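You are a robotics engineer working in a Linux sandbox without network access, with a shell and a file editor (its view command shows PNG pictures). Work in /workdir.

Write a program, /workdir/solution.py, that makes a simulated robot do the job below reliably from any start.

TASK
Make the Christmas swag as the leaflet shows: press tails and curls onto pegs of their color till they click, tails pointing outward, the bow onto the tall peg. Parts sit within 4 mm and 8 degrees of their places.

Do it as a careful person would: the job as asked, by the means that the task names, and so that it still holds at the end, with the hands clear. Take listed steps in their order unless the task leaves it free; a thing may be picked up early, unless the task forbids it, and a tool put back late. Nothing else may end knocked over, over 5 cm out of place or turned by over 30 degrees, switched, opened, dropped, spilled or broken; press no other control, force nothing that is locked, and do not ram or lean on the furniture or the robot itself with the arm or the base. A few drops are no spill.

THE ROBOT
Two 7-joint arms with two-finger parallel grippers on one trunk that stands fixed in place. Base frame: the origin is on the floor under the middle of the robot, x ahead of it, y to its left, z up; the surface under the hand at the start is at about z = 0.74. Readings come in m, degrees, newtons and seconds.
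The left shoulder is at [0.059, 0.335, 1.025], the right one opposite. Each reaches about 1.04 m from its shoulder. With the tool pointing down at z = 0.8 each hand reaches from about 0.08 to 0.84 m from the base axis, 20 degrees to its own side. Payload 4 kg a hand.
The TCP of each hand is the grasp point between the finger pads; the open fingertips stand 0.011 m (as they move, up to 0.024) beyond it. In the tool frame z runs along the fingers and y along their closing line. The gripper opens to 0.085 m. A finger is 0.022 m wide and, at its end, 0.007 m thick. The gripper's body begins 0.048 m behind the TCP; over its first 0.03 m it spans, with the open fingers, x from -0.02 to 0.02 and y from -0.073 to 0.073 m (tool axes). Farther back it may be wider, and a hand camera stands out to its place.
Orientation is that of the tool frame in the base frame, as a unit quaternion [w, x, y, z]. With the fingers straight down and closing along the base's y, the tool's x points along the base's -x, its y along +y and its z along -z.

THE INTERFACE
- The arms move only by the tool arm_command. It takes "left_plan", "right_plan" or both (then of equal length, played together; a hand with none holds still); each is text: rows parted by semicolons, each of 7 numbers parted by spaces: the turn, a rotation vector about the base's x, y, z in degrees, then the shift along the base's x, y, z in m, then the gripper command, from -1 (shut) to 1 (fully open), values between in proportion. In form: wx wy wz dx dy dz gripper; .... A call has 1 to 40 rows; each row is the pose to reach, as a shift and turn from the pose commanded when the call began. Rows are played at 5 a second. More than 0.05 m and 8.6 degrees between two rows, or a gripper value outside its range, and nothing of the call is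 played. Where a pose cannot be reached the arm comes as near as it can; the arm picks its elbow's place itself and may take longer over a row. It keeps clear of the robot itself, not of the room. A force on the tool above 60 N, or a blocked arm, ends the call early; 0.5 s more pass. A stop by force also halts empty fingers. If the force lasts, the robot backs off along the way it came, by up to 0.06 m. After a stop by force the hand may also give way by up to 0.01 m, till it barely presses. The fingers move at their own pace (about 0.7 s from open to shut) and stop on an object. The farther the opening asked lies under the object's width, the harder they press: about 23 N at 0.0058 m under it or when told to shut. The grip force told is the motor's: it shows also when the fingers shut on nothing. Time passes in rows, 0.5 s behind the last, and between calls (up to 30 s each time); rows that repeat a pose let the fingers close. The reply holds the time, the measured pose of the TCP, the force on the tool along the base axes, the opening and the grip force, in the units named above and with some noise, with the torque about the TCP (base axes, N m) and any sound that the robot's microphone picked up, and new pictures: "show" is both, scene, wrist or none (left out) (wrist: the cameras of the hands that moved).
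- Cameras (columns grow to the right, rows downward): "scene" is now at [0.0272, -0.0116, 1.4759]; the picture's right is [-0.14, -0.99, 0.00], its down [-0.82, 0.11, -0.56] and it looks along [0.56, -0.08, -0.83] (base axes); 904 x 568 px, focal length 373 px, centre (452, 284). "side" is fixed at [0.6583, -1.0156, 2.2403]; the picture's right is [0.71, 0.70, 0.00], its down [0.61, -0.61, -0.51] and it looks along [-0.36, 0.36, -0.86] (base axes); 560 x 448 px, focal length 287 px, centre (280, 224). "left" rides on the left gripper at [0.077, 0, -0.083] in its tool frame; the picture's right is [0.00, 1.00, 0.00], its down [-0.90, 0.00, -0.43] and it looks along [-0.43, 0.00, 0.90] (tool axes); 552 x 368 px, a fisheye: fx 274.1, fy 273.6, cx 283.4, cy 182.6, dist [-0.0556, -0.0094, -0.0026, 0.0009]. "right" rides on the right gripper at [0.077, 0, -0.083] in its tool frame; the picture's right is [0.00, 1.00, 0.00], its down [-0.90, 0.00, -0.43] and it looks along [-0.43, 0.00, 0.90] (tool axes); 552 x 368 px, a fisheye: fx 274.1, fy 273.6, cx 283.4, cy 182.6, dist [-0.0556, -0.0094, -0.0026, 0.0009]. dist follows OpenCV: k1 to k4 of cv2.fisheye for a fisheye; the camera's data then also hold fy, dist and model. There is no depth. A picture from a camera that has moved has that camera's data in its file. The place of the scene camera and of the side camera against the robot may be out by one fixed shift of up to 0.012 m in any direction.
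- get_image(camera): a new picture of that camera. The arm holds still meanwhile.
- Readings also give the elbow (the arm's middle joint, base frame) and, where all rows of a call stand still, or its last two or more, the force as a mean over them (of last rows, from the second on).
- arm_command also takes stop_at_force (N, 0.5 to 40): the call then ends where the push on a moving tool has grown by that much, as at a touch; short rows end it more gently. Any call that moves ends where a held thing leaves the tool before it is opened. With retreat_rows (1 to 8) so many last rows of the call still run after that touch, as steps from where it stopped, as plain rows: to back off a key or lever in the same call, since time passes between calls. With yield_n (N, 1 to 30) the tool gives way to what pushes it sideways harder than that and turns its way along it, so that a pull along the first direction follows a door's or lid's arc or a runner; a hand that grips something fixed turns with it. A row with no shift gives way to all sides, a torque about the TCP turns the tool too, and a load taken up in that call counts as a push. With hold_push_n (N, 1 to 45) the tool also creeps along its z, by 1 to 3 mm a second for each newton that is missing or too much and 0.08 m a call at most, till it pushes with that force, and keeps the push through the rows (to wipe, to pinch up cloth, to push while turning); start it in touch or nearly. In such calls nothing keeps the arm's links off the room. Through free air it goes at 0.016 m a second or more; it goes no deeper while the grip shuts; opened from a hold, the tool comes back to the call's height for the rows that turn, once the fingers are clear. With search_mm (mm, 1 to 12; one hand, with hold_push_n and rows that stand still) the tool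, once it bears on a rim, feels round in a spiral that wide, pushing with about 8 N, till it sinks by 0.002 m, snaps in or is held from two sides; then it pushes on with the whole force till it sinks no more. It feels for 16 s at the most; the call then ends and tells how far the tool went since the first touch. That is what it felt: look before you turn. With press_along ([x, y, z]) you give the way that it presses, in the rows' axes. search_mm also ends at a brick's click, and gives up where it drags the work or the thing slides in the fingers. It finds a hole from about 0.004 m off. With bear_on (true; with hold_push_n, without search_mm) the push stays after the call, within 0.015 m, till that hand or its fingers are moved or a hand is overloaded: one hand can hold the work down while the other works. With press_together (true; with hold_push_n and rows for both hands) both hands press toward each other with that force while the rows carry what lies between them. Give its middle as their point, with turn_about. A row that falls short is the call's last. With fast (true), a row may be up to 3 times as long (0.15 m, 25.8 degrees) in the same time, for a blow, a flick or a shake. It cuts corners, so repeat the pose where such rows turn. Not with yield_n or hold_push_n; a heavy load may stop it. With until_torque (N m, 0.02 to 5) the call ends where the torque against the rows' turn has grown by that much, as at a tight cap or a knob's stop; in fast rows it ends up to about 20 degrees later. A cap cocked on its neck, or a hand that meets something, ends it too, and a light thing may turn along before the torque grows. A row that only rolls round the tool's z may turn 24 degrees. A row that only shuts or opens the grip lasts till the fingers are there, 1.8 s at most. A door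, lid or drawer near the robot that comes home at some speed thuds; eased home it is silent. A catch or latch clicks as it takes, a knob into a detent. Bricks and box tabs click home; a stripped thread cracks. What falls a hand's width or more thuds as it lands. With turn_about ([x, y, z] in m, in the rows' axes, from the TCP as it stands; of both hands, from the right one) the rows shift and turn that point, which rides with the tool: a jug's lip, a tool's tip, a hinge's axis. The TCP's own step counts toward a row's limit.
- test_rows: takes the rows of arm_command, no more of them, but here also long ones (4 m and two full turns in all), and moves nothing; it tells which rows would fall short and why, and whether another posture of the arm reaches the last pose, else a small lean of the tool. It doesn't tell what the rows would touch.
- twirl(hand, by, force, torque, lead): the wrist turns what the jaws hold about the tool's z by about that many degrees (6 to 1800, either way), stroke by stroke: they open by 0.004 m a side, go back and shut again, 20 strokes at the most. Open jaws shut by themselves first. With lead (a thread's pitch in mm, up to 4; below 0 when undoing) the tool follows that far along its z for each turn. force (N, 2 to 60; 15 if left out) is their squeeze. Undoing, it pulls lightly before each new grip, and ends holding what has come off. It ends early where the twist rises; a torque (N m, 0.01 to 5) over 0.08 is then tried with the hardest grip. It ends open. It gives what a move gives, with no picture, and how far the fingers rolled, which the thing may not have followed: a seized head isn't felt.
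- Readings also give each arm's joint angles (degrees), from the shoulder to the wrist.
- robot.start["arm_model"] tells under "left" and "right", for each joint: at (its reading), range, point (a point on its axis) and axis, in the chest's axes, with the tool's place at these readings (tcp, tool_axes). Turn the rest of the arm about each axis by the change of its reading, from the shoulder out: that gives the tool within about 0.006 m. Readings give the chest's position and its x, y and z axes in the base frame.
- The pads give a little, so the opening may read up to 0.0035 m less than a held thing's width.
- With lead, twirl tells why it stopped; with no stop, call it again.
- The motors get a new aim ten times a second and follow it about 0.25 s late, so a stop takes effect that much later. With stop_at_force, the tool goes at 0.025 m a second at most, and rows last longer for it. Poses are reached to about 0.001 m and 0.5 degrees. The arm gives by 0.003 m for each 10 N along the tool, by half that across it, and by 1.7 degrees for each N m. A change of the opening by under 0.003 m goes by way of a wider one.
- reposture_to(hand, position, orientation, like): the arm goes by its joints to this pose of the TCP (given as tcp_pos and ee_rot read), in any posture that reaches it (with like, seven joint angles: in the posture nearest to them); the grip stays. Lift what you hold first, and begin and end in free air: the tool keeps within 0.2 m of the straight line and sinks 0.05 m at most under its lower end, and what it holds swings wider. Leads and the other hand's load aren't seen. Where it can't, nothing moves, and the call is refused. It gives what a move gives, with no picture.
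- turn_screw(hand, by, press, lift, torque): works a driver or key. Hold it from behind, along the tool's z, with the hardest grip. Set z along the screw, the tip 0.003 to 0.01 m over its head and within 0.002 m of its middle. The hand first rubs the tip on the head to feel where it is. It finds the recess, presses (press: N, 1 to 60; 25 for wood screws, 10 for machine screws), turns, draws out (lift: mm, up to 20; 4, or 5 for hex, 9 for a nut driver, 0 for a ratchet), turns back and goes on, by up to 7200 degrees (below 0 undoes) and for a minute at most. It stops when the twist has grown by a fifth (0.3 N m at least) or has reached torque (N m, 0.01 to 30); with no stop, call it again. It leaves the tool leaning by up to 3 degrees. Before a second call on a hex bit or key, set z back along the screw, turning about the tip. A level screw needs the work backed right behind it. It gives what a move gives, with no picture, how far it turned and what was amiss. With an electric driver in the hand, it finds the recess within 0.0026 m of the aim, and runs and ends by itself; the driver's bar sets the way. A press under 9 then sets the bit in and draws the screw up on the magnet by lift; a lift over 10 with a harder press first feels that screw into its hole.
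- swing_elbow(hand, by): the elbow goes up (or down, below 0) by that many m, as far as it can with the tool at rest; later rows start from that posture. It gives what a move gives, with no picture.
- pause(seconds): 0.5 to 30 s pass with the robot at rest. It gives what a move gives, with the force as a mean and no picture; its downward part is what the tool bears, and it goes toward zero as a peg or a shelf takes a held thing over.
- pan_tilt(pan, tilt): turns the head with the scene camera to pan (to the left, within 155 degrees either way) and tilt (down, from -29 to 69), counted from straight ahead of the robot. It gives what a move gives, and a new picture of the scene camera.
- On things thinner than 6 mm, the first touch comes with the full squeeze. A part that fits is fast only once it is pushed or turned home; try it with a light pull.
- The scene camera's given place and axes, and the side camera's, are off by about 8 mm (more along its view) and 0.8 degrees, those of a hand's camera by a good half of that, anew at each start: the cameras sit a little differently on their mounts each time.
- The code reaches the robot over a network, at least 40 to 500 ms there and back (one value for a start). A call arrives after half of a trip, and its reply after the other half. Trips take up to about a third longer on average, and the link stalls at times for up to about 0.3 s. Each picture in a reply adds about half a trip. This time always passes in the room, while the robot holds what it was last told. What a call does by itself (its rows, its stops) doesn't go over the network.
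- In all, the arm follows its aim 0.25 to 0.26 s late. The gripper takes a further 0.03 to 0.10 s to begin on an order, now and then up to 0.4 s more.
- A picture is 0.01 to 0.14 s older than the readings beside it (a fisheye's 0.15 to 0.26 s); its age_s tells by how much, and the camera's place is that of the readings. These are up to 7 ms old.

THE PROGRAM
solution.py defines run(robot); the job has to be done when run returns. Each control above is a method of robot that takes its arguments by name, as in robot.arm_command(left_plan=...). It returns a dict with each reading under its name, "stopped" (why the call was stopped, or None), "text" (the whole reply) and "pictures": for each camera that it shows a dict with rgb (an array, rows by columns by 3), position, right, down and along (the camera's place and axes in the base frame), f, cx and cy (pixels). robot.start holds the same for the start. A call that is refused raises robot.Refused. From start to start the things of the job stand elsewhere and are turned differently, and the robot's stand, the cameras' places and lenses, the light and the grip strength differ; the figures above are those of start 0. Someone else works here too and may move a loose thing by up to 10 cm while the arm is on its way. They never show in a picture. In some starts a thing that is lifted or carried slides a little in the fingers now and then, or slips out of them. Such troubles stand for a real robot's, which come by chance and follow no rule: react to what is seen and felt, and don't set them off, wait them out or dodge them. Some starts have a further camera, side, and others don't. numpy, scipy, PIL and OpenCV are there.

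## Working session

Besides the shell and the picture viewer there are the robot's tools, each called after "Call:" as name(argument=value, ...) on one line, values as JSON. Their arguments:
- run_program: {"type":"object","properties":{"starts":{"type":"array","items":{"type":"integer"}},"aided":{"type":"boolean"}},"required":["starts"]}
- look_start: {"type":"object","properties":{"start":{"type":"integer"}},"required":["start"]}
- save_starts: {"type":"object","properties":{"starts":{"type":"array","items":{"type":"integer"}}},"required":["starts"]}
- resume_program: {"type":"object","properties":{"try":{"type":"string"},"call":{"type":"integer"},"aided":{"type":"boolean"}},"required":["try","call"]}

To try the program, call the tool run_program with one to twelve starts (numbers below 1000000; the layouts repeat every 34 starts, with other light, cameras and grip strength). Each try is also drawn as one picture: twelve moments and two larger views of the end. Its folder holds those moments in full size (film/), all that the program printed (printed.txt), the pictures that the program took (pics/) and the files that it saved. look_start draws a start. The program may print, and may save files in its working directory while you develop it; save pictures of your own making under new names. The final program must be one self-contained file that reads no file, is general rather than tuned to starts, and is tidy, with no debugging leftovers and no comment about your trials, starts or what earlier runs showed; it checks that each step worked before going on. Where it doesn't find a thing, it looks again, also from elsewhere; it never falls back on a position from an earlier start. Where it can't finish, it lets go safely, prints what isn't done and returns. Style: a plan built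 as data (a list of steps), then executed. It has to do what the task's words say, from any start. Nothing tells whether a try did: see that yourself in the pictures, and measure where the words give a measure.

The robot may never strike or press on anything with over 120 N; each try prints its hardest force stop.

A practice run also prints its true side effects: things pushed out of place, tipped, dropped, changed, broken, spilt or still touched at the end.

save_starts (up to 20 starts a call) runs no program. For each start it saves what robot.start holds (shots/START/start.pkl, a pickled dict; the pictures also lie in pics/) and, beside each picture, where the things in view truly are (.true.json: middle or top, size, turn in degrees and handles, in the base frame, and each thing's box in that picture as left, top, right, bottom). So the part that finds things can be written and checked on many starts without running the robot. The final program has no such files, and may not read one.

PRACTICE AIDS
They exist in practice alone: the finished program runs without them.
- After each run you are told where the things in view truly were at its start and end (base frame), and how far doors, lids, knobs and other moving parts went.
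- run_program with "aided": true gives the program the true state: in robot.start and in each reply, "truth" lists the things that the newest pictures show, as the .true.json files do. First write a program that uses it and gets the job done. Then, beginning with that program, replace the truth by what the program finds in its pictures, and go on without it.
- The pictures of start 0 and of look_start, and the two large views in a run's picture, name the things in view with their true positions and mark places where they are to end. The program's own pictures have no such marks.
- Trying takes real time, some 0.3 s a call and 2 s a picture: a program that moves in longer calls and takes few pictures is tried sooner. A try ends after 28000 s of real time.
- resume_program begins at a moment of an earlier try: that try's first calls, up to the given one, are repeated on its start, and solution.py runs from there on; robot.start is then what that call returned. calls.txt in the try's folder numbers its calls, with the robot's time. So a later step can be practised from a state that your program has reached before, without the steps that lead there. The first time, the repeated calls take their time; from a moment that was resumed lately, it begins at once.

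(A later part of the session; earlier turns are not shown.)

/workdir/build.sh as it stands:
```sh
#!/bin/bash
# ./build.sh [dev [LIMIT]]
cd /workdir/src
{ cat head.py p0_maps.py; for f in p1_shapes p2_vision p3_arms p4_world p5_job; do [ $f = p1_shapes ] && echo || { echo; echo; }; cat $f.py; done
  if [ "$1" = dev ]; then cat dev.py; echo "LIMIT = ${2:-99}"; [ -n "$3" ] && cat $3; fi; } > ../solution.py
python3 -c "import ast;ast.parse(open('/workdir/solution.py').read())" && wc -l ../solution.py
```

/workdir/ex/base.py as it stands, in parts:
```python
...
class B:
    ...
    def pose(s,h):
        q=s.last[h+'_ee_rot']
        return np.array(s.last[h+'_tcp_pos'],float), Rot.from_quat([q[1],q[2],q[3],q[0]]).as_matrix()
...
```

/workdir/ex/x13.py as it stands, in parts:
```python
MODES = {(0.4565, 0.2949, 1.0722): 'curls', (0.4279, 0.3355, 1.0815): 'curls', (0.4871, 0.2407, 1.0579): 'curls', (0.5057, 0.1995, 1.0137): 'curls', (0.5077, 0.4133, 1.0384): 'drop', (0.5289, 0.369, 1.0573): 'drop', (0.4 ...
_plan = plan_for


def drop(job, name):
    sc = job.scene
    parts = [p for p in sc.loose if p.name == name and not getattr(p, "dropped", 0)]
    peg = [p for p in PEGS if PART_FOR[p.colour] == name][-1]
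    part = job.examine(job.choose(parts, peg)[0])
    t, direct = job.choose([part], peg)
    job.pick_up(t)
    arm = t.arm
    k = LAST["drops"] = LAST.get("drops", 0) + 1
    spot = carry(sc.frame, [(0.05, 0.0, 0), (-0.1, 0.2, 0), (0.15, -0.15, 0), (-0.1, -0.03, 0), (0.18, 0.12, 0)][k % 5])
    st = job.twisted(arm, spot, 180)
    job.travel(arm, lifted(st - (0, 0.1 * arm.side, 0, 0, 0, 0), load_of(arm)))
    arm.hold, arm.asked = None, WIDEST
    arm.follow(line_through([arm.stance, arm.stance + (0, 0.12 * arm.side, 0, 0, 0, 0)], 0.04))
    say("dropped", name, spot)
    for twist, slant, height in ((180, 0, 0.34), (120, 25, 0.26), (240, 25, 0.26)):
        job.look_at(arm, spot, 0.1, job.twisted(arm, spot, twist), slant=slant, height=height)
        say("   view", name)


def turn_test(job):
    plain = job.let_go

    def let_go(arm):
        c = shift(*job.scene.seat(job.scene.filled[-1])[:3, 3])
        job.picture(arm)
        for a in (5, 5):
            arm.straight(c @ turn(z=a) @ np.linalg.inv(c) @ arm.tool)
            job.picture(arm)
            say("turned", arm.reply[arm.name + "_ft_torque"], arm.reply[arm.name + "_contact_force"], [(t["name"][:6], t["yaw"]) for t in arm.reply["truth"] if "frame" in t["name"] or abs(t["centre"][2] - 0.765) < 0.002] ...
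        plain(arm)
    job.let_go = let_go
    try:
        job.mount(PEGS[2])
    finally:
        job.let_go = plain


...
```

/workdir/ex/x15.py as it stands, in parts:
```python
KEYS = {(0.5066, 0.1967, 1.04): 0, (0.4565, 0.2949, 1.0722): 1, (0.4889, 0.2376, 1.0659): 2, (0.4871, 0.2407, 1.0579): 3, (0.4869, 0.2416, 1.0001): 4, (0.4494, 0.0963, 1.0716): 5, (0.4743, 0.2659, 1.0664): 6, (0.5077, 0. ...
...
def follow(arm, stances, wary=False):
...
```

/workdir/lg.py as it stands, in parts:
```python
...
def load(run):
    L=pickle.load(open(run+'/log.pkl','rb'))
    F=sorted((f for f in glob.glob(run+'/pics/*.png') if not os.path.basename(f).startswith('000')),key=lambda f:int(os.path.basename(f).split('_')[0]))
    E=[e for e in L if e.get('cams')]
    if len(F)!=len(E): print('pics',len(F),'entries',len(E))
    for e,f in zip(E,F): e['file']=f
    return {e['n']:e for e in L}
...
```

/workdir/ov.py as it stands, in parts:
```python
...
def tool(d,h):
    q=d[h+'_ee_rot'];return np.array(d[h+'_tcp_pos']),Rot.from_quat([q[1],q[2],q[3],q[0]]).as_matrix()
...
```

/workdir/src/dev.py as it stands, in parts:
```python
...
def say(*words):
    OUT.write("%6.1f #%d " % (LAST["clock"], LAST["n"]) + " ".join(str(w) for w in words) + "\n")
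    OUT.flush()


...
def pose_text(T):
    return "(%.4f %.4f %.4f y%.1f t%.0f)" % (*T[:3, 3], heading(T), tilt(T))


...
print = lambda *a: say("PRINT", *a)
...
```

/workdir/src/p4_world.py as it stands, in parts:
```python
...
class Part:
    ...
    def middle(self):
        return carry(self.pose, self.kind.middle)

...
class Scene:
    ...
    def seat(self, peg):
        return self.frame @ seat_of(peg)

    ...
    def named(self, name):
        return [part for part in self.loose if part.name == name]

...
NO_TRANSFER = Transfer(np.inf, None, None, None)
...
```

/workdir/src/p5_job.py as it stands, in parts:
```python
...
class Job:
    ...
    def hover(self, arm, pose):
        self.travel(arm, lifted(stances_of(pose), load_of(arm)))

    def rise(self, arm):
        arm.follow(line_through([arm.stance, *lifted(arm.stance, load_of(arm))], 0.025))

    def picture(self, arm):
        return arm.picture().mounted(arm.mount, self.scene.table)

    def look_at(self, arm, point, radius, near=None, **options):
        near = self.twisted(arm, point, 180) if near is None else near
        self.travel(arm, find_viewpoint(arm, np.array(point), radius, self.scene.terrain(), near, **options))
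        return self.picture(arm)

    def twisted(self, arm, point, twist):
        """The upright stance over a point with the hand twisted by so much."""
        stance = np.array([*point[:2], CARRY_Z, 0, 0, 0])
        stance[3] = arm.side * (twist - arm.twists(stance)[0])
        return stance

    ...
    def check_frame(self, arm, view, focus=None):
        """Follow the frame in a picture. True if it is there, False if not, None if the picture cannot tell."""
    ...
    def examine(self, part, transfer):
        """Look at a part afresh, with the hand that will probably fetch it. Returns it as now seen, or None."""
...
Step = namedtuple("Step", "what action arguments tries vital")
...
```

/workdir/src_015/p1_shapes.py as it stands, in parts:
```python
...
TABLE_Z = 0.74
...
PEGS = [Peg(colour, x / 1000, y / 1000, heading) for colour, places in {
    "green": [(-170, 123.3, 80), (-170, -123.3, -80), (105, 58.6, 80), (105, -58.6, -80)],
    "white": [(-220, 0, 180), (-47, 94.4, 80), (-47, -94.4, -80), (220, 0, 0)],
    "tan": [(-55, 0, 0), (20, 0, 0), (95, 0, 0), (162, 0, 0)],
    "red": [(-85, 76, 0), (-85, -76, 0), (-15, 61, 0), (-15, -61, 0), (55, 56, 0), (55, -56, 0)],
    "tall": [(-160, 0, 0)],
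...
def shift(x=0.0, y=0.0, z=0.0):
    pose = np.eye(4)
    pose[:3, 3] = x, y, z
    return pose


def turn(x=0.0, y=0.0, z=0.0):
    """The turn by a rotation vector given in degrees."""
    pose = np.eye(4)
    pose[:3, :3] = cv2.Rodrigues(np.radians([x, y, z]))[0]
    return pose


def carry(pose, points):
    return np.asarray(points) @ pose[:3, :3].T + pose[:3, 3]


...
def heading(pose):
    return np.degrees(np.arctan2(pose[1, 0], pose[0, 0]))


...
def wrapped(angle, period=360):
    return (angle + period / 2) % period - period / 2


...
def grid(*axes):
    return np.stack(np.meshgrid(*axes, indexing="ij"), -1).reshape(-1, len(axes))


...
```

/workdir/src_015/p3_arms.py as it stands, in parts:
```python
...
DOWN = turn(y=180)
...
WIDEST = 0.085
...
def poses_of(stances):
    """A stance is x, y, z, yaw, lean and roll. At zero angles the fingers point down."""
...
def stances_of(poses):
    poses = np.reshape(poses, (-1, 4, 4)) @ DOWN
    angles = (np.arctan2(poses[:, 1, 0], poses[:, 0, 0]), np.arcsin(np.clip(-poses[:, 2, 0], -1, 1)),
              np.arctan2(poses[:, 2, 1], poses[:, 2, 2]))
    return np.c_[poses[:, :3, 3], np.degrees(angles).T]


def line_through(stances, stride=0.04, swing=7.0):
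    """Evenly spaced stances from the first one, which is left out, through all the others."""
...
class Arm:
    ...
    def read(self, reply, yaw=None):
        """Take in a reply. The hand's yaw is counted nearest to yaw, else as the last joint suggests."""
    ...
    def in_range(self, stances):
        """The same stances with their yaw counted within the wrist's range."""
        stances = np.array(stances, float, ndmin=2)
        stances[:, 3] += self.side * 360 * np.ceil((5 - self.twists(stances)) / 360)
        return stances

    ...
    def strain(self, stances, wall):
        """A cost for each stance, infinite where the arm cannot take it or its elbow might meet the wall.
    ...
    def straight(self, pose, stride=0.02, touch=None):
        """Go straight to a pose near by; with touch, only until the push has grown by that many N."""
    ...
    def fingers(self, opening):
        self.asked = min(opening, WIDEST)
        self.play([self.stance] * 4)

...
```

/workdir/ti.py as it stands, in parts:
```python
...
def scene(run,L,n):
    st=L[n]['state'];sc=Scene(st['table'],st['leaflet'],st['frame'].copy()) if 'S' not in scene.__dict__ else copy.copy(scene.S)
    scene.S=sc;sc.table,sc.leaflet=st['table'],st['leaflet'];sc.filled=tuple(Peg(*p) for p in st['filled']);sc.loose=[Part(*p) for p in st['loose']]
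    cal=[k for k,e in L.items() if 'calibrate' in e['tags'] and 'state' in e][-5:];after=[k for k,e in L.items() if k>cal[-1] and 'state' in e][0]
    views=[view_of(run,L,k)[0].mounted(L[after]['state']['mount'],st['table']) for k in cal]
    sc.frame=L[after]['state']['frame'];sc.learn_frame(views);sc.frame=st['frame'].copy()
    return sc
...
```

```bash
cd /workdir && python3 - <<'EOF'
keys=open('ex/x15.py').readline()
open('ex/keys.py','w').write(keys+'''

def layout_of(job):
    here = np.array(job.robot.start["left_tcp_pos"])
    return KEYS[min(KEYS, key=lambda k: np.linalg.norm(here - k))]
''')
open('ex/x16.py','w').write(open('ex/keys.py').read()+'''
_plan = plan_for
PROBES = []


def probe(job, tag, pose, places, high, lean=(20, 20), frame_peg=None):
    arm = job.right if pose[1, 3] < -0.05 else job.left
    arm.asked = 0.0
    base = job.twisted(arm, pose[:3, 3], 150)
    base[4], base[5] = lean
    R = poses_of(base)[0]
    R[:3, 3] = 0
    corners = carry(R, grid([-0.011, 0.011], [-0.007, 0.007], [0.024]))
    corner = corners[corners[:, 2].argmin()] if any(lean) else corners.mean(0)
    at = lambda x, y, z: shift(*(carry(pose, (x, y, 0))[:2] - corner[:2]), TABLE_Z + z - corner[2]) @ R
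    job.hover(arm, at(*places[0], high))
    arm.straight(at(*places[0], high))
    for x, y in places:
        up = stances_of(np.array([shift(z=TABLE_Z + high - corner[2] - arm.tool[2, 3]) @ arm.tool, at(x, y, high)]))
        up[:, 3] = arm.stance[3]
        arm.follow(line_through([arm.stance, *up], 0.03))
        arm.straight(at(x, y, -0.004), 0.003, touch=2)
        tip = carry(np.linalg.inv(pose), arm.tool[:3, 3] + corner)
        PROBES.append((tag, x, y, *tip, *arm.reply[arm.name + "_contact_force"]))
        pickle.dump(PROBES, open("probes.pkl", "wb"))
    job.rise(arm)
    job.check_frame(arm, job.look_at(arm, pose[:3, 3], 0.07))
    say("probed", tag, pose_text(job.scene.frame))


def tail_map(job, k):
    places = grid(np.arange(-0.014, 0.107, 0.006), np.arange(0, 0.067, 0.006))
    probe(job, "tail", job.scene.seat(PEGS[0]), np.array_split(places, 3)[k], 0.05)


def bow_map(job, k):
    places = grid(np.arange(-0.084, 0.085, 0.012), np.arange(-0.084, 0.085, 0.012))
    places = places[np.hypot(*places.T) < 0.088]
    probe(job, "bow", job.scene.seat(PEGS[-1]), np.array_split(places, 3)[k], 0.14)


def frame_map(job):
    f = job.scene.frame
    probe(job, "frame", f, [(0.02 + d, 0) for d in np.arange(-0.02, 0.021, 0.003)] + [(0.0, d) for d in np.arange(0.0, 0.12, 0.008)]
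          + [(-0.12, d) for d in np.arange(-0.16, 0.01, 0.01)], 0.03)
    probe(job, "tall", f, [(-0.16 + d, 0) for d in np.arange(-0.018, 0.019, 0.003)], 0.06)


def grip_tests(job, grips):
    sc = job.scene
    part = min(sc.named("striped tail"), key=lambda p: abs(p.middle[0] - 0.5) + abs(p.middle[1] + 0.45))
    for x, y, z, yaw in grips:
        part = job.examine(part, NO_TRANSFER)
        arm = job.right
        goals = [part.pose @ shift(x, y, z) @ turn(z=yaw + a) @ DOWN for a in (0, 180)]
        goal = min(goals, key=lambda g: arm.strain(arm.in_range(stances_of(g)), 9)[0])
        arm.asked = WIDEST
        job.hover(arm, goal)
        arm.straight(shift(z=0.04) @ goal)
        ok = arm.straight(goal, 0.005, touch=6)
        z0 = arm.tool[2, 3] - TABLE_Z
        arm.fingers(0)
        w = arm.opening
        rel = []
        for up in (0, 0.04):
            try:
                arm.straight(shift(z=up) @ arm.tool, 0.01)
            except Setback:
                pass
            job.picture(arm)
            t = min([t for t in arm.reply["truth"] if "striped" in t["name"]], key=lambda t: np.hypot(*(t["centre"][:2] - part.middle[:2])))
            rel.append((np.round(1000 * carry(np.linalg.inv(part.pose), t["centre"])).tolist(), round(wrapped(t["yaw"] - heading(part.pose))), t.get("tilt")))
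        say("GRIP", x, y, z, yaw, ok, round(z0, 4), "w", w, arm.opening, rel)
        arm.straight(shift(z=-0.045) @ arm.tool, 0.003, touch=2.5)
        arm.fingers(WIDEST)
        job.rise(arm)


def plan_for(job):
    s, plan = layout_of(job), _plan(job)
    first = [i for i, p in enumerate(plan) if "press" in p.what][0]
    S = lambda f, *a: [Step("test", f, (job, *a), 1, False)]
    if s in (15, 19, 11):
        return plan[:first + 1] + S(tail_map, (15, 19, 11).index(s))
    if s in (5, 6, 8):
        return plan[:first] + plan[-2:-1] + S(bow_map, (5, 6, 8).index(s))
    if s == 3:
        return plan[:first] + S(frame_map)
    if s == 32:
        return plan[:first] + S(grip_tests, [(0.01, 0, 0.03, 0), (0.02, 0, 0.03, 0), (0.03, 0, 0.03, 0), (0.04, 0, 0.03, 0), (0.05, 0, 0.028, 0), (0.02, 0, 0.04, 0), (0.03, 0, 0.04, 0)])
    return plan[:first] + S(grip_tests, [(0.025, 0, 0.03, 90), (0.025, 0, 0.04, 90), (0.0, 0, 0.03, 30), (0.01, 0.005, 0.03, 60), (0.06, 0.035, 0.027, 30), (0.045, 0.025, 0.027, 30)])
''')
EOF
./build.sh dev 99 ../ex/x16.py
```

```text
2304 ../solution.py
```

Call:
run_program(starts=[15,19,11,5,6,8,3,32,18], aided=true)

```text
start 15: the program ran to its end; ended at 623 s after 267 calls; force stops 0; side effects: none; picture: runs/016_start15/film.png
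truly, at the start (base frame, m): wire tree frame middle [0.495, 0.081, 0.763], turned -89.0 degrees; dotted ribbon tails middle [0.345, 0.557, 0.757], turned -145.0 degrees; dotted ribbon tails middle [0.354, 0.771, 0.757], turned -57.0 degrees; dotted ribbon tails middle [0.52, 0.575, 0.757], turned 5.0 degrees; dotted ribbon tails middle [0.551, 0.748, 0.757], turned -55.0 degrees; striped ribbon tails middle [0.346, -0.276, 0.757], turned -40.0 degrees; striped ribbon tails middle [0.378, -0.471, 0.757], turned -10.0 degrees; striped ribbon tails middle [0.524, -0.288, 0.757], turned -9.0 degrees; striped ribbon tails middle [0.526, -0.46, 0.757], turned 4.0 degrees; jute curl bundle middle [0.589, 0.448, 0.779], turned -179.0 degrees; jute curl bundle middle [0.68, 0.693, 0.779], turned -175.0 degrees; jute curl bundle middle [0.697, 0.397, 0.779], turned -76.0 degrees; jute curl bundle middle [0.764, 0.603, 0.779], turned -164.0 degrees; red mesh curl bundle middle [0.726, -0.293, 0.779], turned -98.0 degrees; red mesh curl bundle middle [0.749, -0.378, 0.779], turned -114.0 degrees; red mesh curl bundle middle [0.644, -0.463, 0.779], turned 156.0 degrees
truly, at the end (base frame, m): wire tree frame middle [0.495, 0.081, 0.763], turned -90.0 degrees; dotted ribbon tails middle [0.345, 0.557, 0.757], turned -145.0 degrees; dotted ribbon tails middle [0.354, 0.771, 0.757], turned -57.0 degrees; dotted ribbon tails middle [0.661, 0.229, 0.765], turned -10.0 degrees; dotted ribbon tails middle [0.551, 0.748, 0.757], turned -55.0 degrees; striped ribbon tails middle [0.346, -0.276, 0.757], turned -40.0 degrees; striped ribbon tails middle [0.378, -0.471, 0.757], turned -10.0 degrees; striped ribbon tails middle [0.524, -0.288, 0.757], turned -9.0 degrees; striped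 ribbon tails middle [0.526, -0.46, 0.757], turned 4.0 degrees; jute curl bundle middle [0.589, 0.448, 0.779], turned -179.0 degrees; jute curl bundle middle [0.68, 0.693, 0.779], turned -175.0 degrees; jute curl bundle middle [0.697, 0.396, 0.779], turned -76.0 degrees; jute curl bundle middle [0.764, 0.603, 0.779], turned -164.0 degrees; red mesh curl bundle middle [0.726, -0.293, 0.779], turned -98.0 degrees; red mesh curl bundle middle [0.749, -0.378, 0.779], turned -114.0 degrees; red mesh curl bundle middle [0.644, -0.463, 0.779], turned 156.0 degrees
snaps 1 setbacks 0 clock 622.4 real 826 cpu 74

start 19: the program ran to its end; ended at 554 s after 273 calls; force stops 0; side effects: none; picture: runs/016_start19/film.png
truly, at the start (base frame, m): wire tree frame middle [0.505, 0.001, 0.763], turned -90.0 degrees; dotted ribbon tails middle [0.359, 0.356, 0.757], turned -111.0 degrees; dotted ribbon tails middle [0.353, 0.599, 0.757], turned -47.0 degrees; dotted ribbon tails middle [0.607, 0.398, 0.757], turned 89.0 degrees; dotted ribbon tails middle [0.657, 0.577, 0.757], turned 109.0 degrees; striped ribbon tails middle [0.362, -0.412, 0.757], turned -159.0 degrees; striped ribbon tails middle [0.347, -0.605, 0.757], turned -52.0 degrees; striped ribbon tails middle [0.524, -0.435, 0.757], turned 1.0 degrees; striped ribbon tails middle [0.552, -0.609, 0.757], turned -14.0 degrees; jute curl bundle middle [0.795, 0.595, 0.779], turned -44.0 degrees; jute curl bundle middle [0.817, 0.482, 0.779], turned -120.0 degrees; jute curl bundle middle [0.492, 0.374, 0.779], turned -131.0 degrees; jute curl bundle middle [0.72, 0.372, 0.779], turned -110.0 degrees; red mesh curl bundle middle [0.655, -0.385, 0.779], turned -102.0 degrees; red mesh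 curl bundle middle [0.825, -0.463, 0.779], turned -55.0 degrees; red mesh curl bundle middle [0.699, -0.531, 0.779], turned 119.0 degrees
truly, at the end (base frame, m): wire tree frame middle [0.504, 0.0, 0.763], turned -91.0 degrees; dotted ribbon tails middle [0.359, 0.356, 0.757], turned -111.0 degrees; dotted ribbon tails middle [0.353, 0.599, 0.757], turned -47.0 degrees; dotted ribbon tails middle [0.671, 0.147, 0.765], turned -10.0 degrees; dotted ribbon tails middle [0.657, 0.577, 0.757], turned 109.0 degrees; striped ribbon tails middle [0.362, -0.412, 0.757], turned -159.0 degrees; striped ribbon tails middle [0.347, -0.605, 0.757], turned -52.0 degrees; striped ribbon tails middle [0.524, -0.435, 0.757], turned 1.0 degrees; striped ribbon tails middle [0.552, -0.609, 0.757], turned -14.0 degrees; jute curl bundle middle [0.795, 0.595, 0.779], turned -44.0 degrees; jute curl bundle middle [0.817, 0.482, 0.779], turned -120.0 degrees; jute curl bundle middle [0.492, 0.374, 0.779], turned -131.0 degrees; jute curl bundle middle [0.72, 0.372, 0.779], turned -110.0 degrees; red mesh curl bundle middle [0.655, -0.385, 0.779], turned -102.0 degrees; red mesh curl bundle middle [0.825, -0.463, 0.779], turned -55.0 degrees; red mesh curl bundle middle [0.699, -0.531, 0.779], turned 119.0 degrees
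snaps 1 setbacks 0 clock 554.2 real 776 cpu 79

start 11: the program ran to its end; ended at 725 s after 272 calls; force stops 0; side effects: none; picture: runs/016_start11/film.png
truly, at the start (base frame, m): wire tree frame middle [0.448, -0.069, 0.763], turned -89.0 degrees; dotted ribbon tails middle [0.322, 0.355, 0.757], turned 6.0 degrees; dotted ribbon tails middle [0.272, 0.523, 0.757], turned -111.0 degrees; dotted ribbon tails middle [0.545, 0.292, 0.757], turned 8.0 degrees; dotted ribbon tails middle [0.53, 0.556, 0.757], turned -20.0 degrees; striped ribbon tails middle [0.31, -0.429, 0.757], turned -104.0 degrees; striped ribbon tails middle [0.328, -0.607, 0.757], turned 9.0 degrees; striped ribbon tails middle [0.461, -0.505, 0.757], turned -4.0 degrees; striped ribbon tails middle [0.504, -0.665, 0.757], turned 4.0 degrees; jute curl bundle middle [0.58, 0.421, 0.779], turned 67.0 degrees; jute curl bundle middle [0.407, 0.24, 0.779], turned 97.0 degrees; jute curl bundle middle [0.688, 0.382, 0.779], turned -132.0 degrees; jute curl bundle middle [0.78, 0.441, 0.779], turned 43.0 degrees; red mesh curl bundle middle [0.581, -0.424, 0.779], turned 172.0 degrees; red mesh curl bundle middle [0.613, -0.572, 0.779], turned -3.0 degrees; red mesh curl bundle middle [0.491, -0.379, 0.779], turned -73.0 degrees
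truly, at the end (base frame, m): wire tree frame middle [0.44, -0.071, 0.763], turned -86.0 degrees; dotted ribbon tails middle [0.322, 0.355, 0.757], turned 6.0 degrees; dotted ribbon tails middle [0.272, 0.523, 0.757], turned -111.0 degrees; dotted ribbon tails middle [0.596, 0.088, 0.765], turned -6.0 degrees; dotted ribbon tails middle [0.53, 0.556, 0.757], turned -20.0 degrees; striped ribbon tails middle [0.31, -0.429, 0.757], turned -104.0 degrees; striped ribbon tails middle [0.328, -0.607, 0.757], turned 9.0 degrees; striped ribbon tails middle [0.461, -0.505, 0.757], turned -4.0 degrees; striped ribbon tails middle [0.504, -0.665, 0.757], turned 4.0 degrees; jute curl bundle middle [0.58, 0.421, 0.779], turned 67.0 degrees; jute curl bundle middle [0.407, 0.24, 0.779], turned 97.0 degrees; jute curl bundle middle [0.688, 0.382, 0.779], turned -132.0 degrees; jute curl bundle middle [0.78, 0.441, 0.779], turned 43.0 degrees; red mesh curl bundle middle [0.581, -0.424, 0.779], turned 172.0 degrees; red mesh curl bundle middle [0.613, -0.572, 0.779], turned -3.0 degrees; red mesh curl bundle middle [0.491, -0.379, 0.779], turned -73.0 degrees
snaps 1 setbacks 0 clock 724.4 real 870 cpu 72

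start 5: the program ran to its end; ended at 451 s after 158 calls; force stops 0; side effects: none; picture: runs/016_start5/film.png
truly, at the start (base frame, m): wire tree frame middle [0.414, -0.117, 0.763], turned 106.0 degrees; dotted ribbon tails middle [0.242, 0.273, 0.757], turned -59.0 degrees; dotted ribbon tails middle [0.263, 0.535, 0.757], turned 30.0 degrees; dotted ribbon tails middle [0.4, 0.311, 0.757], turned 5.0 degrees; dotted ribbon tails middle [0.408, 0.525, 0.757], turned 0.0 degrees; striped ribbon tails middle [0.273, -0.484, 0.757], turned -1.0 degrees; striped ribbon tails middle [0.239, -0.648, 0.757], turned 9.0 degrees; striped ribbon tails middle [0.396, -0.483, 0.757], turned 0.0 degrees; striped ribbon tails middle [0.378, -0.664, 0.757], turned 172.0 degrees; jute curl bundle middle [0.541, 0.357, 0.779], turned 56.0 degrees; jute curl bundle middle [0.656, 0.305, 0.779], turned -176.0 degrees; jute curl bundle middle [0.565, 0.262, 0.779], turned 15.0 degrees; jute curl bundle middle [0.515, 0.56, 0.779], turned 166.0 degrees; red mesh curl bundle middle [0.496, -0.685, 0.779], turned 71.0 degrees; red mesh curl bundle middle [0.535, -0.476, 0.779], turned -109.0 degrees; red mesh curl bundle middle [0.625, -0.495, 0.779], turned 176.0 degrees
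truly, at the end (base frame, m): wire tree frame middle [0.411, -0.109, 0.763], turned 106.0 degrees; dotted ribbon tails middle [0.242, 0.273, 0.757], turned -59.0 degrees; dotted ribbon tails middle [0.263, 0.535, 0.757], turned 30.0 degrees; dotted ribbon tails middle [0.4, 0.311, 0.757], turned 5.0 degrees; dotted ribbon tails middle [0.408, 0.525, 0.757], turned 0.0 degrees; striped ribbon tails middle [0.273, -0.484, 0.757], turned -1.0 degrees; striped ribbon tails middle [0.239, -0.648, 0.757], turned 9.0 degrees; striped ribbon tails middle [0.396, -0.483, 0.757], turned 0.0 degrees; striped ribbon tails middle [0.378, -0.664, 0.757], turned 172.0 degrees; jute curl bundle middle [0.541, 0.357, 0.779], turned 56.0 degrees; jute curl bundle middle [0.656, 0.305, 0.779], turned -176.0 degrees; jute curl bundle middle [0.565, 0.262, 0.779], turned 15.0 degrees; jute curl bundle middle [0.515, 0.56, 0.779], turned 166.0 degrees; red mesh curl bundle middle [0.496, -0.685, 0.779], turned 71.0 degrees; red mesh curl bundle middle [0.535, -0.476, 0.779], turned -109.0 degrees; red mesh curl bundle middle [0.625, -0.495, 0.779], turned 176.0 degrees
snaps 1 setbacks 1 clock 451.1 real 607 cpu 71

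start 6: the program ran to its end; ended at 622 s after 232 calls; force stops 0; side effects: none; picture: runs/016_start6/film.png
truly, at the start (base frame, m): wire tree frame middle [0.44, 0.029, 0.763], turned -89.0 degrees; dotted ribbon tails middle [0.319, 0.381, 0.757], turned 169.0 degrees; dotted ribbon tails middle [0.327, 0.583, 0.757], turned -5.0 degrees; dotted ribbon tails middle [0.539, 0.373, 0.757], turned 3.0 degrees; dotted ribbon tails middle [0.458, 0.578, 0.757], turned -7.0 degrees; striped ribbon tails middle [0.313, -0.421, 0.757], turned -54.0 degrees; striped ribbon tails middle [0.322, -0.592, 0.757], turned 7.0 degrees; striped ribbon tails middle [0.468, -0.453, 0.757], turned -4.0 degrees; striped ribbon tails middle [0.526, -0.611, 0.757], turned 10.0 degrees; jute curl bundle middle [0.601, 0.537, 0.779], turned -9.0 degrees; jute curl bundle middle [0.577, 0.62, 0.779], turned 10.0 degrees; jute curl bundle middle [0.702, 0.353, 0.779], turned -49.0 degrees; jute curl bundle middle [0.783, 0.489, 0.779], turned -85.0 degrees; red mesh curl bundle middle [0.692, -0.376, 0.779], turned 106.0 degrees; red mesh curl bundle middle [0.804, -0.538, 0.779], turned -172.0 degrees; red mesh curl bundle middle [0.641, -0.52, 0.779], turned -159.0 degrees
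truly, at the end (base frame, m): wire tree frame middle [0.437, 0.034, 0.763], turned -88.0 degrees; dotted ribbon tails middle [0.319, 0.381, 0.757], turned 169.0 degrees; dotted ribbon tails middle [0.327, 0.583, 0.757], turned -5.0 degrees; dotted ribbon tails middle [0.539, 0.373, 0.757], turned 3.0 degrees; dotted ribbon tails middle [0.458, 0.578, 0.757], turned -7.0 degrees; striped ribbon tails middle [0.313, -0.421, 0.757], turned -54.0 degrees; striped ribbon tails middle [0.322, -0.592, 0.757], turned 7.0 degrees; striped ribbon tails middle [0.468, -0.453, 0.757], turned -4.0 degrees; striped ribbon tails middle [0.526, -0.611, 0.757], turned 10.0 degrees; jute curl bundle middle [0.601, 0.537, 0.779], turned -9.0 degrees; jute curl bundle middle [0.577, 0.62, 0.779], turned 10.0 degrees; jute curl bundle middle [0.702, 0.353, 0.779], turned -49.0 degrees; jute curl bundle middle [0.783, 0.489, 0.779], turned -85.0 degrees; red mesh curl bundle middle [0.692, -0.376, 0.779], turned 106.0 degrees; red mesh curl bundle middle [0.804, -0.538, 0.779], turned -172.0 degrees; red mesh curl bundle middle [0.641, -0.52, 0.779], turned -159.0 degrees
snaps 1 setbacks 0 clock 622.0 real 809 cpu 77

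start 8: the program ran to its end; ended at 769 s after 240 calls; force stops 0; side effects: none; picture: runs/016_start8/film.png
truly, at the start (base frame, m): wire tree frame middle [0.469, 0.036, 0.763], turned -79.0 degrees; dotted ribbon tails middle [0.316, 0.393, 0.757], turned -4.0 degrees; dotted ribbon tails middle [0.322, 0.568, 0.757], turned -86.0 degrees; dotted ribbon tails middle [0.517, 0.403, 0.757], turned 8.0 degrees; dotted ribbon tails middle [0.471, 0.572, 0.757], turned 3.0 degrees; striped ribbon tails middle [0.314, -0.442, 0.757], turned -8.0 degrees; striped ribbon tails middle [0.334, -0.608, 0.757], turned -1.0 degrees; striped ribbon tails middle [0.518, -0.413, 0.757], turned -12.0 degrees; striped ribbon tails middle [0.477, -0.587, 0.757], turned 25.0 degrees; jute curl bundle middle [0.73, 0.293, 0.779], turned -104.0 degrees; jute curl bundle middle [0.577, 0.622, 0.779], turned 108.0 degrees; jute curl bundle middle [0.635, 0.444, 0.779], turned 36.0 degrees; jute curl bundle middle [0.775, 0.462, 0.779], turned -66.0 degrees; red mesh curl bundle middle [0.718, -0.494, 0.779], turned 68.0 degrees; red mesh curl bundle middle [0.628, -0.499, 0.779], turned 77.0 degrees; red mesh curl bundle middle [0.667, -0.614, 0.779], turned -165.0 degrees
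truly, at the end (base frame, m): wire tree frame middle [0.458, 0.057, 0.763], turned -78.0 degrees; dotted ribbon tails middle [0.316, 0.393, 0.757], turned -4.0 degrees; dotted ribbon tails middle [0.322, 0.568, 0.757], turned -86.0 degrees; dotted ribbon tails middle [0.517, 0.403, 0.757], turned 8.0 degrees; dotted ribbon tails middle [0.471, 0.572, 0.757], turned 3.0 degrees; striped ribbon tails middle [0.314, -0.442, 0.757], turned -8.0 degrees; striped ribbon tails middle [0.334, -0.608, 0.757], turned -1.0 degrees; striped ribbon tails middle [0.518, -0.413, 0.757], turned -12.0 degrees; striped ribbon tails middle [0.477, -0.587, 0.757], turned 25.0 degrees; jute curl bundle middle [0.73, 0.293, 0.779], turned -104.0 degrees; jute curl bundle middle [0.577, 0.622, 0.779], turned 108.0 degrees; jute curl bundle middle [0.635, 0.444, 0.779], turned 36.0 degrees; jute curl bundle middle [0.775, 0.462, 0.779], turned -66.0 degrees; red mesh curl bundle middle [0.718, -0.494, 0.779], turned 68.0 degrees; red mesh curl bundle middle [0.628, -0.499, 0.779], turned 77.0 degrees; red mesh curl bundle middle [0.667, -0.614, 0.779], turned -165.0 degrees
snaps 1 setbacks 0 clock 768.5 real 888 cpu 80

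start 3: the program ran to its end; ended at 559 s after 204 calls; force stops 0; side effects: none; picture: runs/016_start3/film.png
truly, at the start (base frame, m): wire tree frame middle [0.475, 0.085, 0.763], turned -88.0 degrees; dotted ribbon tails middle [0.356, 0.445, 0.757], turned -7.0 degrees; dotted ribbon tails middle [0.38, 0.694, 0.757], turned -3.0 degrees; dotted ribbon tails middle [0.515, 0.475, 0.757], turned 2.0 degrees; dotted ribbon tails middle [0.51, 0.67, 0.757], turned -6.0 degrees; striped ribbon tails middle [0.355, -0.287, 0.757], turned -152.0 degrees; striped ribbon tails middle [0.376, -0.502, 0.757], turned -8.0 degrees; striped ribbon tails middle [0.585, -0.372, 0.757], turned 2.0 degrees; striped ribbon tails middle [0.526, -0.532, 0.757], turned -10.0 degrees; jute curl bundle middle [0.745, 0.578, 0.779], turned -74.0 degrees; jute curl bundle middle [0.654, 0.597, 0.779], turned -124.0 degrees; jute curl bundle middle [0.643, 0.452, 0.779], turned 70.0 degrees; jute curl bundle middle [0.734, 0.454, 0.779], turned -53.0 degrees; red mesh curl bundle middle [0.716, -0.417, 0.779], turned 125.0 degrees; red mesh curl bundle middle [0.538, -0.213, 0.779], turned 83.0 degrees; red mesh curl bundle middle [0.61, -0.247, 0.779], turned 91.0 degrees
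truly, at the end (base frame, m): wire tree frame middle [0.475, 0.092, 0.763], turned -88.0 degrees; dotted ribbon tails middle [0.356, 0.445, 0.757], turned -7.0 degrees; dotted ribbon tails middle [0.38, 0.694, 0.757], turned -3.0 degrees; dotted ribbon tails middle [0.515, 0.475, 0.757], turned 2.0 degrees; dotted ribbon tails middle [0.51, 0.67, 0.757], turned -6.0 degrees; striped ribbon tails middle [0.355, -0.287, 0.757], turned -152.0 degrees; striped ribbon tails middle [0.376, -0.502, 0.757], turned -8.0 degrees; striped ribbon tails middle [0.585, -0.372, 0.757], turned 2.0 degrees; striped ribbon tails middle [0.526, -0.532, 0.757], turned -10.0 degrees; jute curl bundle middle [0.745, 0.578, 0.779], turned -74.0 degrees; jute curl bundle middle [0.654, 0.597, 0.779], turned -124.0 degrees; jute curl bundle middle [0.643, 0.452, 0.779], turned 70.0 degrees; jute curl bundle middle [0.734, 0.454, 0.779], turned -53.0 degrees; red mesh curl bundle middle [0.716, -0.417, 0.779], turned 125.0 degrees; red mesh curl bundle middle [0.538, -0.213, 0.779], turned 83.0 degrees; red mesh curl bundle middle [0.61, -0.247, 0.779], turned 91.0 degrees
snaps 0 setbacks 0 clock 558.5 real 678 cpu 70

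start 32: the program ran to its end; ended at 311 s after 118 calls; force stops 0; side effects: candy tails is still touched; picture: runs/016_start32/film.png
truly, at the start (base frame, m): wire tree frame middle [0.48, 0.046, 0.763], turned -83.0 degrees; dotted ribbon tails middle [0.382, 0.438, 0.757], turned -6.0 degrees; dotted ribbon tails middle [0.349, 0.602, 0.757], turned -91.0 degrees; dotted ribbon tails middle [0.521, 0.419, 0.757], turned 4.0 degrees; dotted ribbon tails middle [0.572, 0.584, 0.757], turned 137.0 degrees; striped ribbon tails middle [0.349, -0.421, 0.757], turned -66.0 degrees; striped ribbon tails middle [0.329, -0.601, 0.757], turned 62.0 degrees; striped ribbon tails middle [0.511, -0.439, 0.757], turned -2.0 degrees; striped ribbon tails middle [0.524, -0.618, 0.757], turned 108.0 degrees; jute curl bundle middle [0.72, 0.55, 0.779], turned 12.0 degrees; jute curl bundle middle [0.697, 0.451, 0.779], turned -114.0 degrees; jute curl bundle middle [0.633, 0.366, 0.779], turned -113.0 degrees; jute curl bundle middle [0.798, 0.326, 0.779], turned 152.0 degrees; red mesh curl bundle middle [0.51, -0.274, 0.779], turned 149.0 degrees; red mesh curl bundle middle [0.615, -0.363, 0.779], turned -161.0 degrees; red mesh curl bundle middle [0.874, -0.491, 0.779], turned 82.0 degrees
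truly, at the end (base frame, m): wire tree frame middle [0.48, 0.046, 0.763], turned -83.0 degrees; dotted ribbon tails middle [0.382, 0.438, 0.757], turned -6.0 degrees; dotted ribbon tails middle [0.349, 0.602, 0.757], turned -91.0 degrees; dotted ribbon tails middle [0.521, 0.419, 0.757], turned 4.0 degrees; dotted ribbon tails middle [0.572, 0.584, 0.757], turned 137.0 degrees; striped ribbon tails middle [0.349, -0.421, 0.757], turned -66.0 degrees; striped ribbon tails middle [0.329, -0.601, 0.757], turned 62.0 degrees; striped ribbon tails middle [0.558, -0.44, 0.757], turned 0.0 degrees; striped ribbon tails middle [0.524, -0.618, 0.757], turned 108.0 degrees; jute curl bundle middle [0.72, 0.55, 0.779], turned 12.0 degrees; jute curl bundle middle [0.697, 0.451, 0.779], turned -114.0 degrees; jute curl bundle middle [0.633, 0.366, 0.779], turned -113.0 degrees; jute curl bundle middle [0.798, 0.326, 0.779], turned 152.0 degrees; red mesh curl bundle middle [0.51, -0.274, 0.779], turned 149.0 degrees; red mesh curl bundle middle [0.615, -0.363, 0.779], turned -161.0 degrees; red mesh curl bundle middle [0.874, -0.491, 0.779], turned 82.0 degrees
snaps 0 setbacks 1 clock 310.9 real 480 cpu 81

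start 18: the program ran to its end; ended at 445 s after 177 calls; force stops 0; side effects: none; picture: runs/016_start18/film.png
truly, at the start (base frame, m): wire tree frame middle [0.475, -0.051, 0.763], turned -92.0 degrees; dotted ribbon tails middle [0.295, 0.317, 0.757], turned 50.0 degrees; dotted ribbon tails middle [0.289, 0.492, 0.757], turned 22.0 degrees; dotted ribbon tails middle [0.458, 0.366, 0.757], turned -2.0 degrees; dotted ribbon tails middle [0.56, 0.538, 0.757], turned -13.0 degrees; striped ribbon tails middle [0.304, -0.416, 0.757], turned 74.0 degrees; striped ribbon tails middle [0.321, -0.66, 0.757], turned 11.0 degrees; striped ribbon tails middle [0.49, -0.42, 0.757], turned 92.0 degrees; striped ribbon tails middle [0.467, -0.592, 0.757], turned 88.0 degrees; jute curl bundle middle [0.583, 0.373, 0.779], turned 7.0 degrees; jute curl bundle middle [0.819, 0.353, 0.779], turned -30.0 degrees; jute curl bundle middle [0.558, 0.282, 0.779], turned 9.0 degrees; jute curl bundle middle [0.722, 0.473, 0.779], turned 86.0 degrees; red mesh curl bundle middle [0.61, -0.457, 0.779], turned -106.0 degrees; red mesh curl bundle middle [0.597, -0.555, 0.779], turned 146.0 degrees; red mesh curl bundle middle [0.641, -0.695, 0.779], turned -106.0 degrees
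truly, at the end (base frame, m): wire tree frame middle [0.463, -0.05, 0.763], turned -92.0 degrees; dotted ribbon tails middle [0.295, 0.317, 0.757], turned 50.0 degrees; dotted ribbon tails middle [0.289, 0.492, 0.757], turned 22.0 degrees; dotted ribbon tails middle [0.458, 0.366, 0.757], turned -2.0 degrees; dotted ribbon tails middle [0.56, 0.538, 0.757], turned -13.0 degrees; striped ribbon tails middle [0.304, -0.416, 0.757], turned 74.0 degrees; striped ribbon tails middle [0.321, -0.66, 0.757], turned 11.0 degrees; striped ribbon tails middle [0.469, -0.433, 0.757], turned 77.0 degrees; striped ribbon tails middle [0.467, -0.592, 0.757], turned 88.0 degrees; jute curl bundle middle [0.583, 0.373, 0.779], turned 7.0 degrees; jute curl bundle middle [0.819, 0.353, 0.779], turned -30.0 degrees; jute curl bundle middle [0.558, 0.282, 0.779], turned 9.0 degrees; jute curl bundle middle [0.722, 0.473, 0.779], turned 86.0 degrees; red mesh curl bundle middle [0.61, -0.457, 0.779], turned -106.0 degrees; red mesh curl bundle middle [0.597, -0.555, 0.779], turned 146.0 degrees; red mesh curl bundle middle [0.641, -0.695, 0.779], turned -106.0 degrees
snaps 0 setbacks 6 clock 444.5 real 622 cpu 86
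```

```bash
cd /workdir && grep -hE 'GRIP|SETB' runs/016_start{32,18}/dev.txt | cut -c1-200; python3 - <<'EOF'
import pickle,numpy as np
P=lambda ss:[p for s in ss for p in pickle.load(open(f'runs/016_start{s}/probes.pkl','rb'))]
def table(rows,step):
    A=np.array([r[1:6] for r in rows])*1000;xs=np.unique(A[:,0].round());ys=np.unique(A[:,1].round())
    print('    ',*['%3d'%y for y in ys])
    for x in xs: print('%4d'%x,*['%3s'%''.join('%d'%round(a[4]) for a in A if round(a[0])==x and round(a[1])==y) for y in ys])
table(P((15,19,11)),6);table(P((5,6,8)),12)
print(*['%s(%d,%d)%.1f'%(r[0][0],r[1]*1000,r[2]*1000,r[5]*1000) for r in P((3,))])
EOF
```

```text
 264.2 #94 GRIP 0.01 0 0.03 0 True 0.0303 w 0.0159 0.0159 [([61.0, -1.0, 17.0], 2, 0), ([61.0, -1.0, 58.0], 2, 0)]
 288.3 #107 GRIP 0.02 0 0.03 0 True 0.0285 w 0.016 0.016 [([70.0, -2.0, 17.0], 0, 0), ([72.0, -1.0, 57.0], 0, 0)]
 310.9 #118 SETBACK stopped in row 2 (right hand): the held thing left the tool; the commanded pose is now the measured one
 310.1 #108 SETBACK stopped in row 5 (right hand): the held thing left the tool; the commanded pose is now the measured one
 311.3 #109 GRIP 0.025 0 0.03 90 True 0.0307 w 0.075 0.0 [([40.0, -0.0, 17.0], 1, 0), ([54.0, -0.0, 17.0], -1, 0)]
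 335.5 #121 SETBACK stopped in row 5 (right hand): the held thing left the tool; the commanded pose is now the measured one
 336.7 #122 GRIP 0.025 0 0.04 90 True 0.0403 w 0.0653 0.0 [([43.0, -0.0, 18.0], 0, 1), ([56.0, 1.0, 17.0], -4, 0)]
 361.1 #134 SETBACK stopped in row 5 (right hand): the held thing left the tool; the commanded pose is now the measured one
 362.3 #135 GRIP 0.0 0 0.03 30 False 0.0396 w 0.0429 0.0004 [([39.0, 5.0, 18.0], -1, 2), ([40.0, 7.0, 17.0], 3, 0)]
 386.7 #147 SETBACK stopped in row 5 (right hand): the held thing left the tool; the commanded pose is now the measured one
 387.9 #148 GRIP 0.01 0.005 0.03 60 False 0.039 w 0.0563 0.0001 [([34.0, 4.0, 17.0], -1, 0), ([34.0, 6.0, 17.0], 1, 0)]
 412.2 #160 SETBACK stopped in row 3 (right hand): the held thing left the tool; the commanded pose is now the measured one
 413.4 #161 GRIP 0.06 0.035 0.027 30 True 0.0281 w 0.0647 0.05 [([38.0, 4.0, 17.0], -1, 0), ([34.0, 3.0, 17.0], -5, 0)]
 438.0 #173 SETBACK stopped in row 5 (right hand): the held thing left the tool; the commanded pose is now the measured one
 439.3 #174 GRIP 0.045 0.025 0.027 30 False 0.0341 w 0.0587 0.0 [([40.0, 2.0, 17.0], -1, 0), ([37.0, 4.0, 17.0], -7, 0)]
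       0   6  12  18  24  30  36  42  48  54  60  66
 -14  27  28  28  26  23  -4  -4  -4  -4  -4  -4  -4
  -8  31  31  30  27  24  -4  -4  -4  -4  -4  -4  -4
  -2  33  33  30  27  20  15  -4  -4  -4  -4  -4  -4
   4  33  33  30  26  21  21  -4  -4  -4  -4  -4  -4
  10  33  32  30  24  23  23  21  -4  -4  -4  -4  -4
  16  26  30  28  26  26  25  23  22  -4  -4  -4  -4
  22  27  28  29  29  28  26  25  23  20  -4  -4  11
  28  28  30  30  30  29  29  27  25  23  20  17  -9
  34  29  30  30  31  30  29  28  26  24  20  16  -9
  40  28  30  31  31  30  29  28  27  24  20  16  12
  46  28  29  30  30  29  28  27  26  24  19  16  12
  52  27  29  29  28  28  27  25  24  22  19  15  11
  58  26  28  27  27  26  25  23  22  20  18  14   9
  64  24  24  24  24  23  23  21  19  17  15  12   9
  70  21  16  21  20  20  18  17  15  13  10   8   5
  76  17   6  16  16  14  12  10   8   4   1  -2  -9
  82   2  -9  -9  -9  -9   1  -2  -9  -9  -9  -9  -9
  88  -9  -9  -9  -9  -9  -9  -9  -9  -9  -9  -9  -9
  94  -9  -9  -9  -9  -9  -9  -9  -9  -9  -9  -9  -9
 100  -9  -9  -9  -9  -9  -9  -9  -9  -9  -9  -9  -9
 106  -9  -9  -9  -9  -9  -9  -9  -9  -8  -9  -9  -6
     -84 -72 -60 -48 -36 -24 -12   0  12  24  36  48  60  72  84
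 -84                      33  33  32  27  25                    
 -72              37  41  42  39  36  34  32  30  27            
 -60          31  41  41  46  48  51  48  36  33  31            
 -24                                  76  65  71  71  55  35 -11
 -12  31  57  70  74  72  81  84  86  82  69  73  71  50  35 -10
   0  33  56  69  75  71  80  86  86  81  69  75  71  39  34 -11
  12  36  39  64  72  72  70  73  72  63  67  73  68  39  34  -9
  24  35  43  58  55  68  70  71  68  68  66  66  59  39  36   7
  36      42  41  47  59  68  74  75  74  72  38  40  37  22    
  48      37  35  38  46  55  59  59  51  40  37  31  -2 -15    
  60          37  40  42  41  37  32  30  15  -3  -8 -13        
  72              27  22   9   9   6  -3  -2  -6 -11            
  84                      -2  -9 -11 -11  -4                    
f(0,0)9.3 f(2,0)10.3 f(5,0)12.8 f(8,0)14.1 f(11,0)14.6 f(14,0)17.0 f(17,0)17.7 f(20,0)18.2 f(23,0)16.4 f(26,0)6.8 f(29,0)6.7 f(32,0)4.1 f(35,0)4.0 f(38,0)4.3 f(0,0)9.9 f(0,8)4.2 f(0,16)4.1 f(0,24)4.4 f(0,32)4.2 f(0,40)4.2 f(0,48)4.1 f(0,56)4.1 f(0,64)4.1 f(0,72)4.2 f(0,80)4.2 f(0,88)4.3 f(0,96)4.1 f(0,104)1.8 f(0,112)-0.9 f(-120,-160)-1.2 f(-120,-150)-1.1 f(-120,-139)-1.0 f(-120,-129)-0.7 f(-120,-119)4.1 f(-120,-109)4.2 f(-120,-99)4.2 f(-120,-89)4.2 f(-120,-79)4.3 f(-120,-69)4.3 f(-120,-59)4.2 f(-120,-49)4.3 f(-120,-39)5.0 f(-120,-29)4.2 f(-120,-19)4.1 f(-120,-9)4.0 f(-120,0)4.3 t(-178,0)39.1 t(-175,0)39.7 t(-172,0)41.1 t(-169,0)43.6 t(-166,0)44.4 t(-163,0)45.3 t(-160,0)46.3 t(-157,0)45.2 t(-154,0)35.2 t(-151,0)34.1 t(-148,0)25.8 t(-145,0)5.0 t(-142,0)4.3
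```

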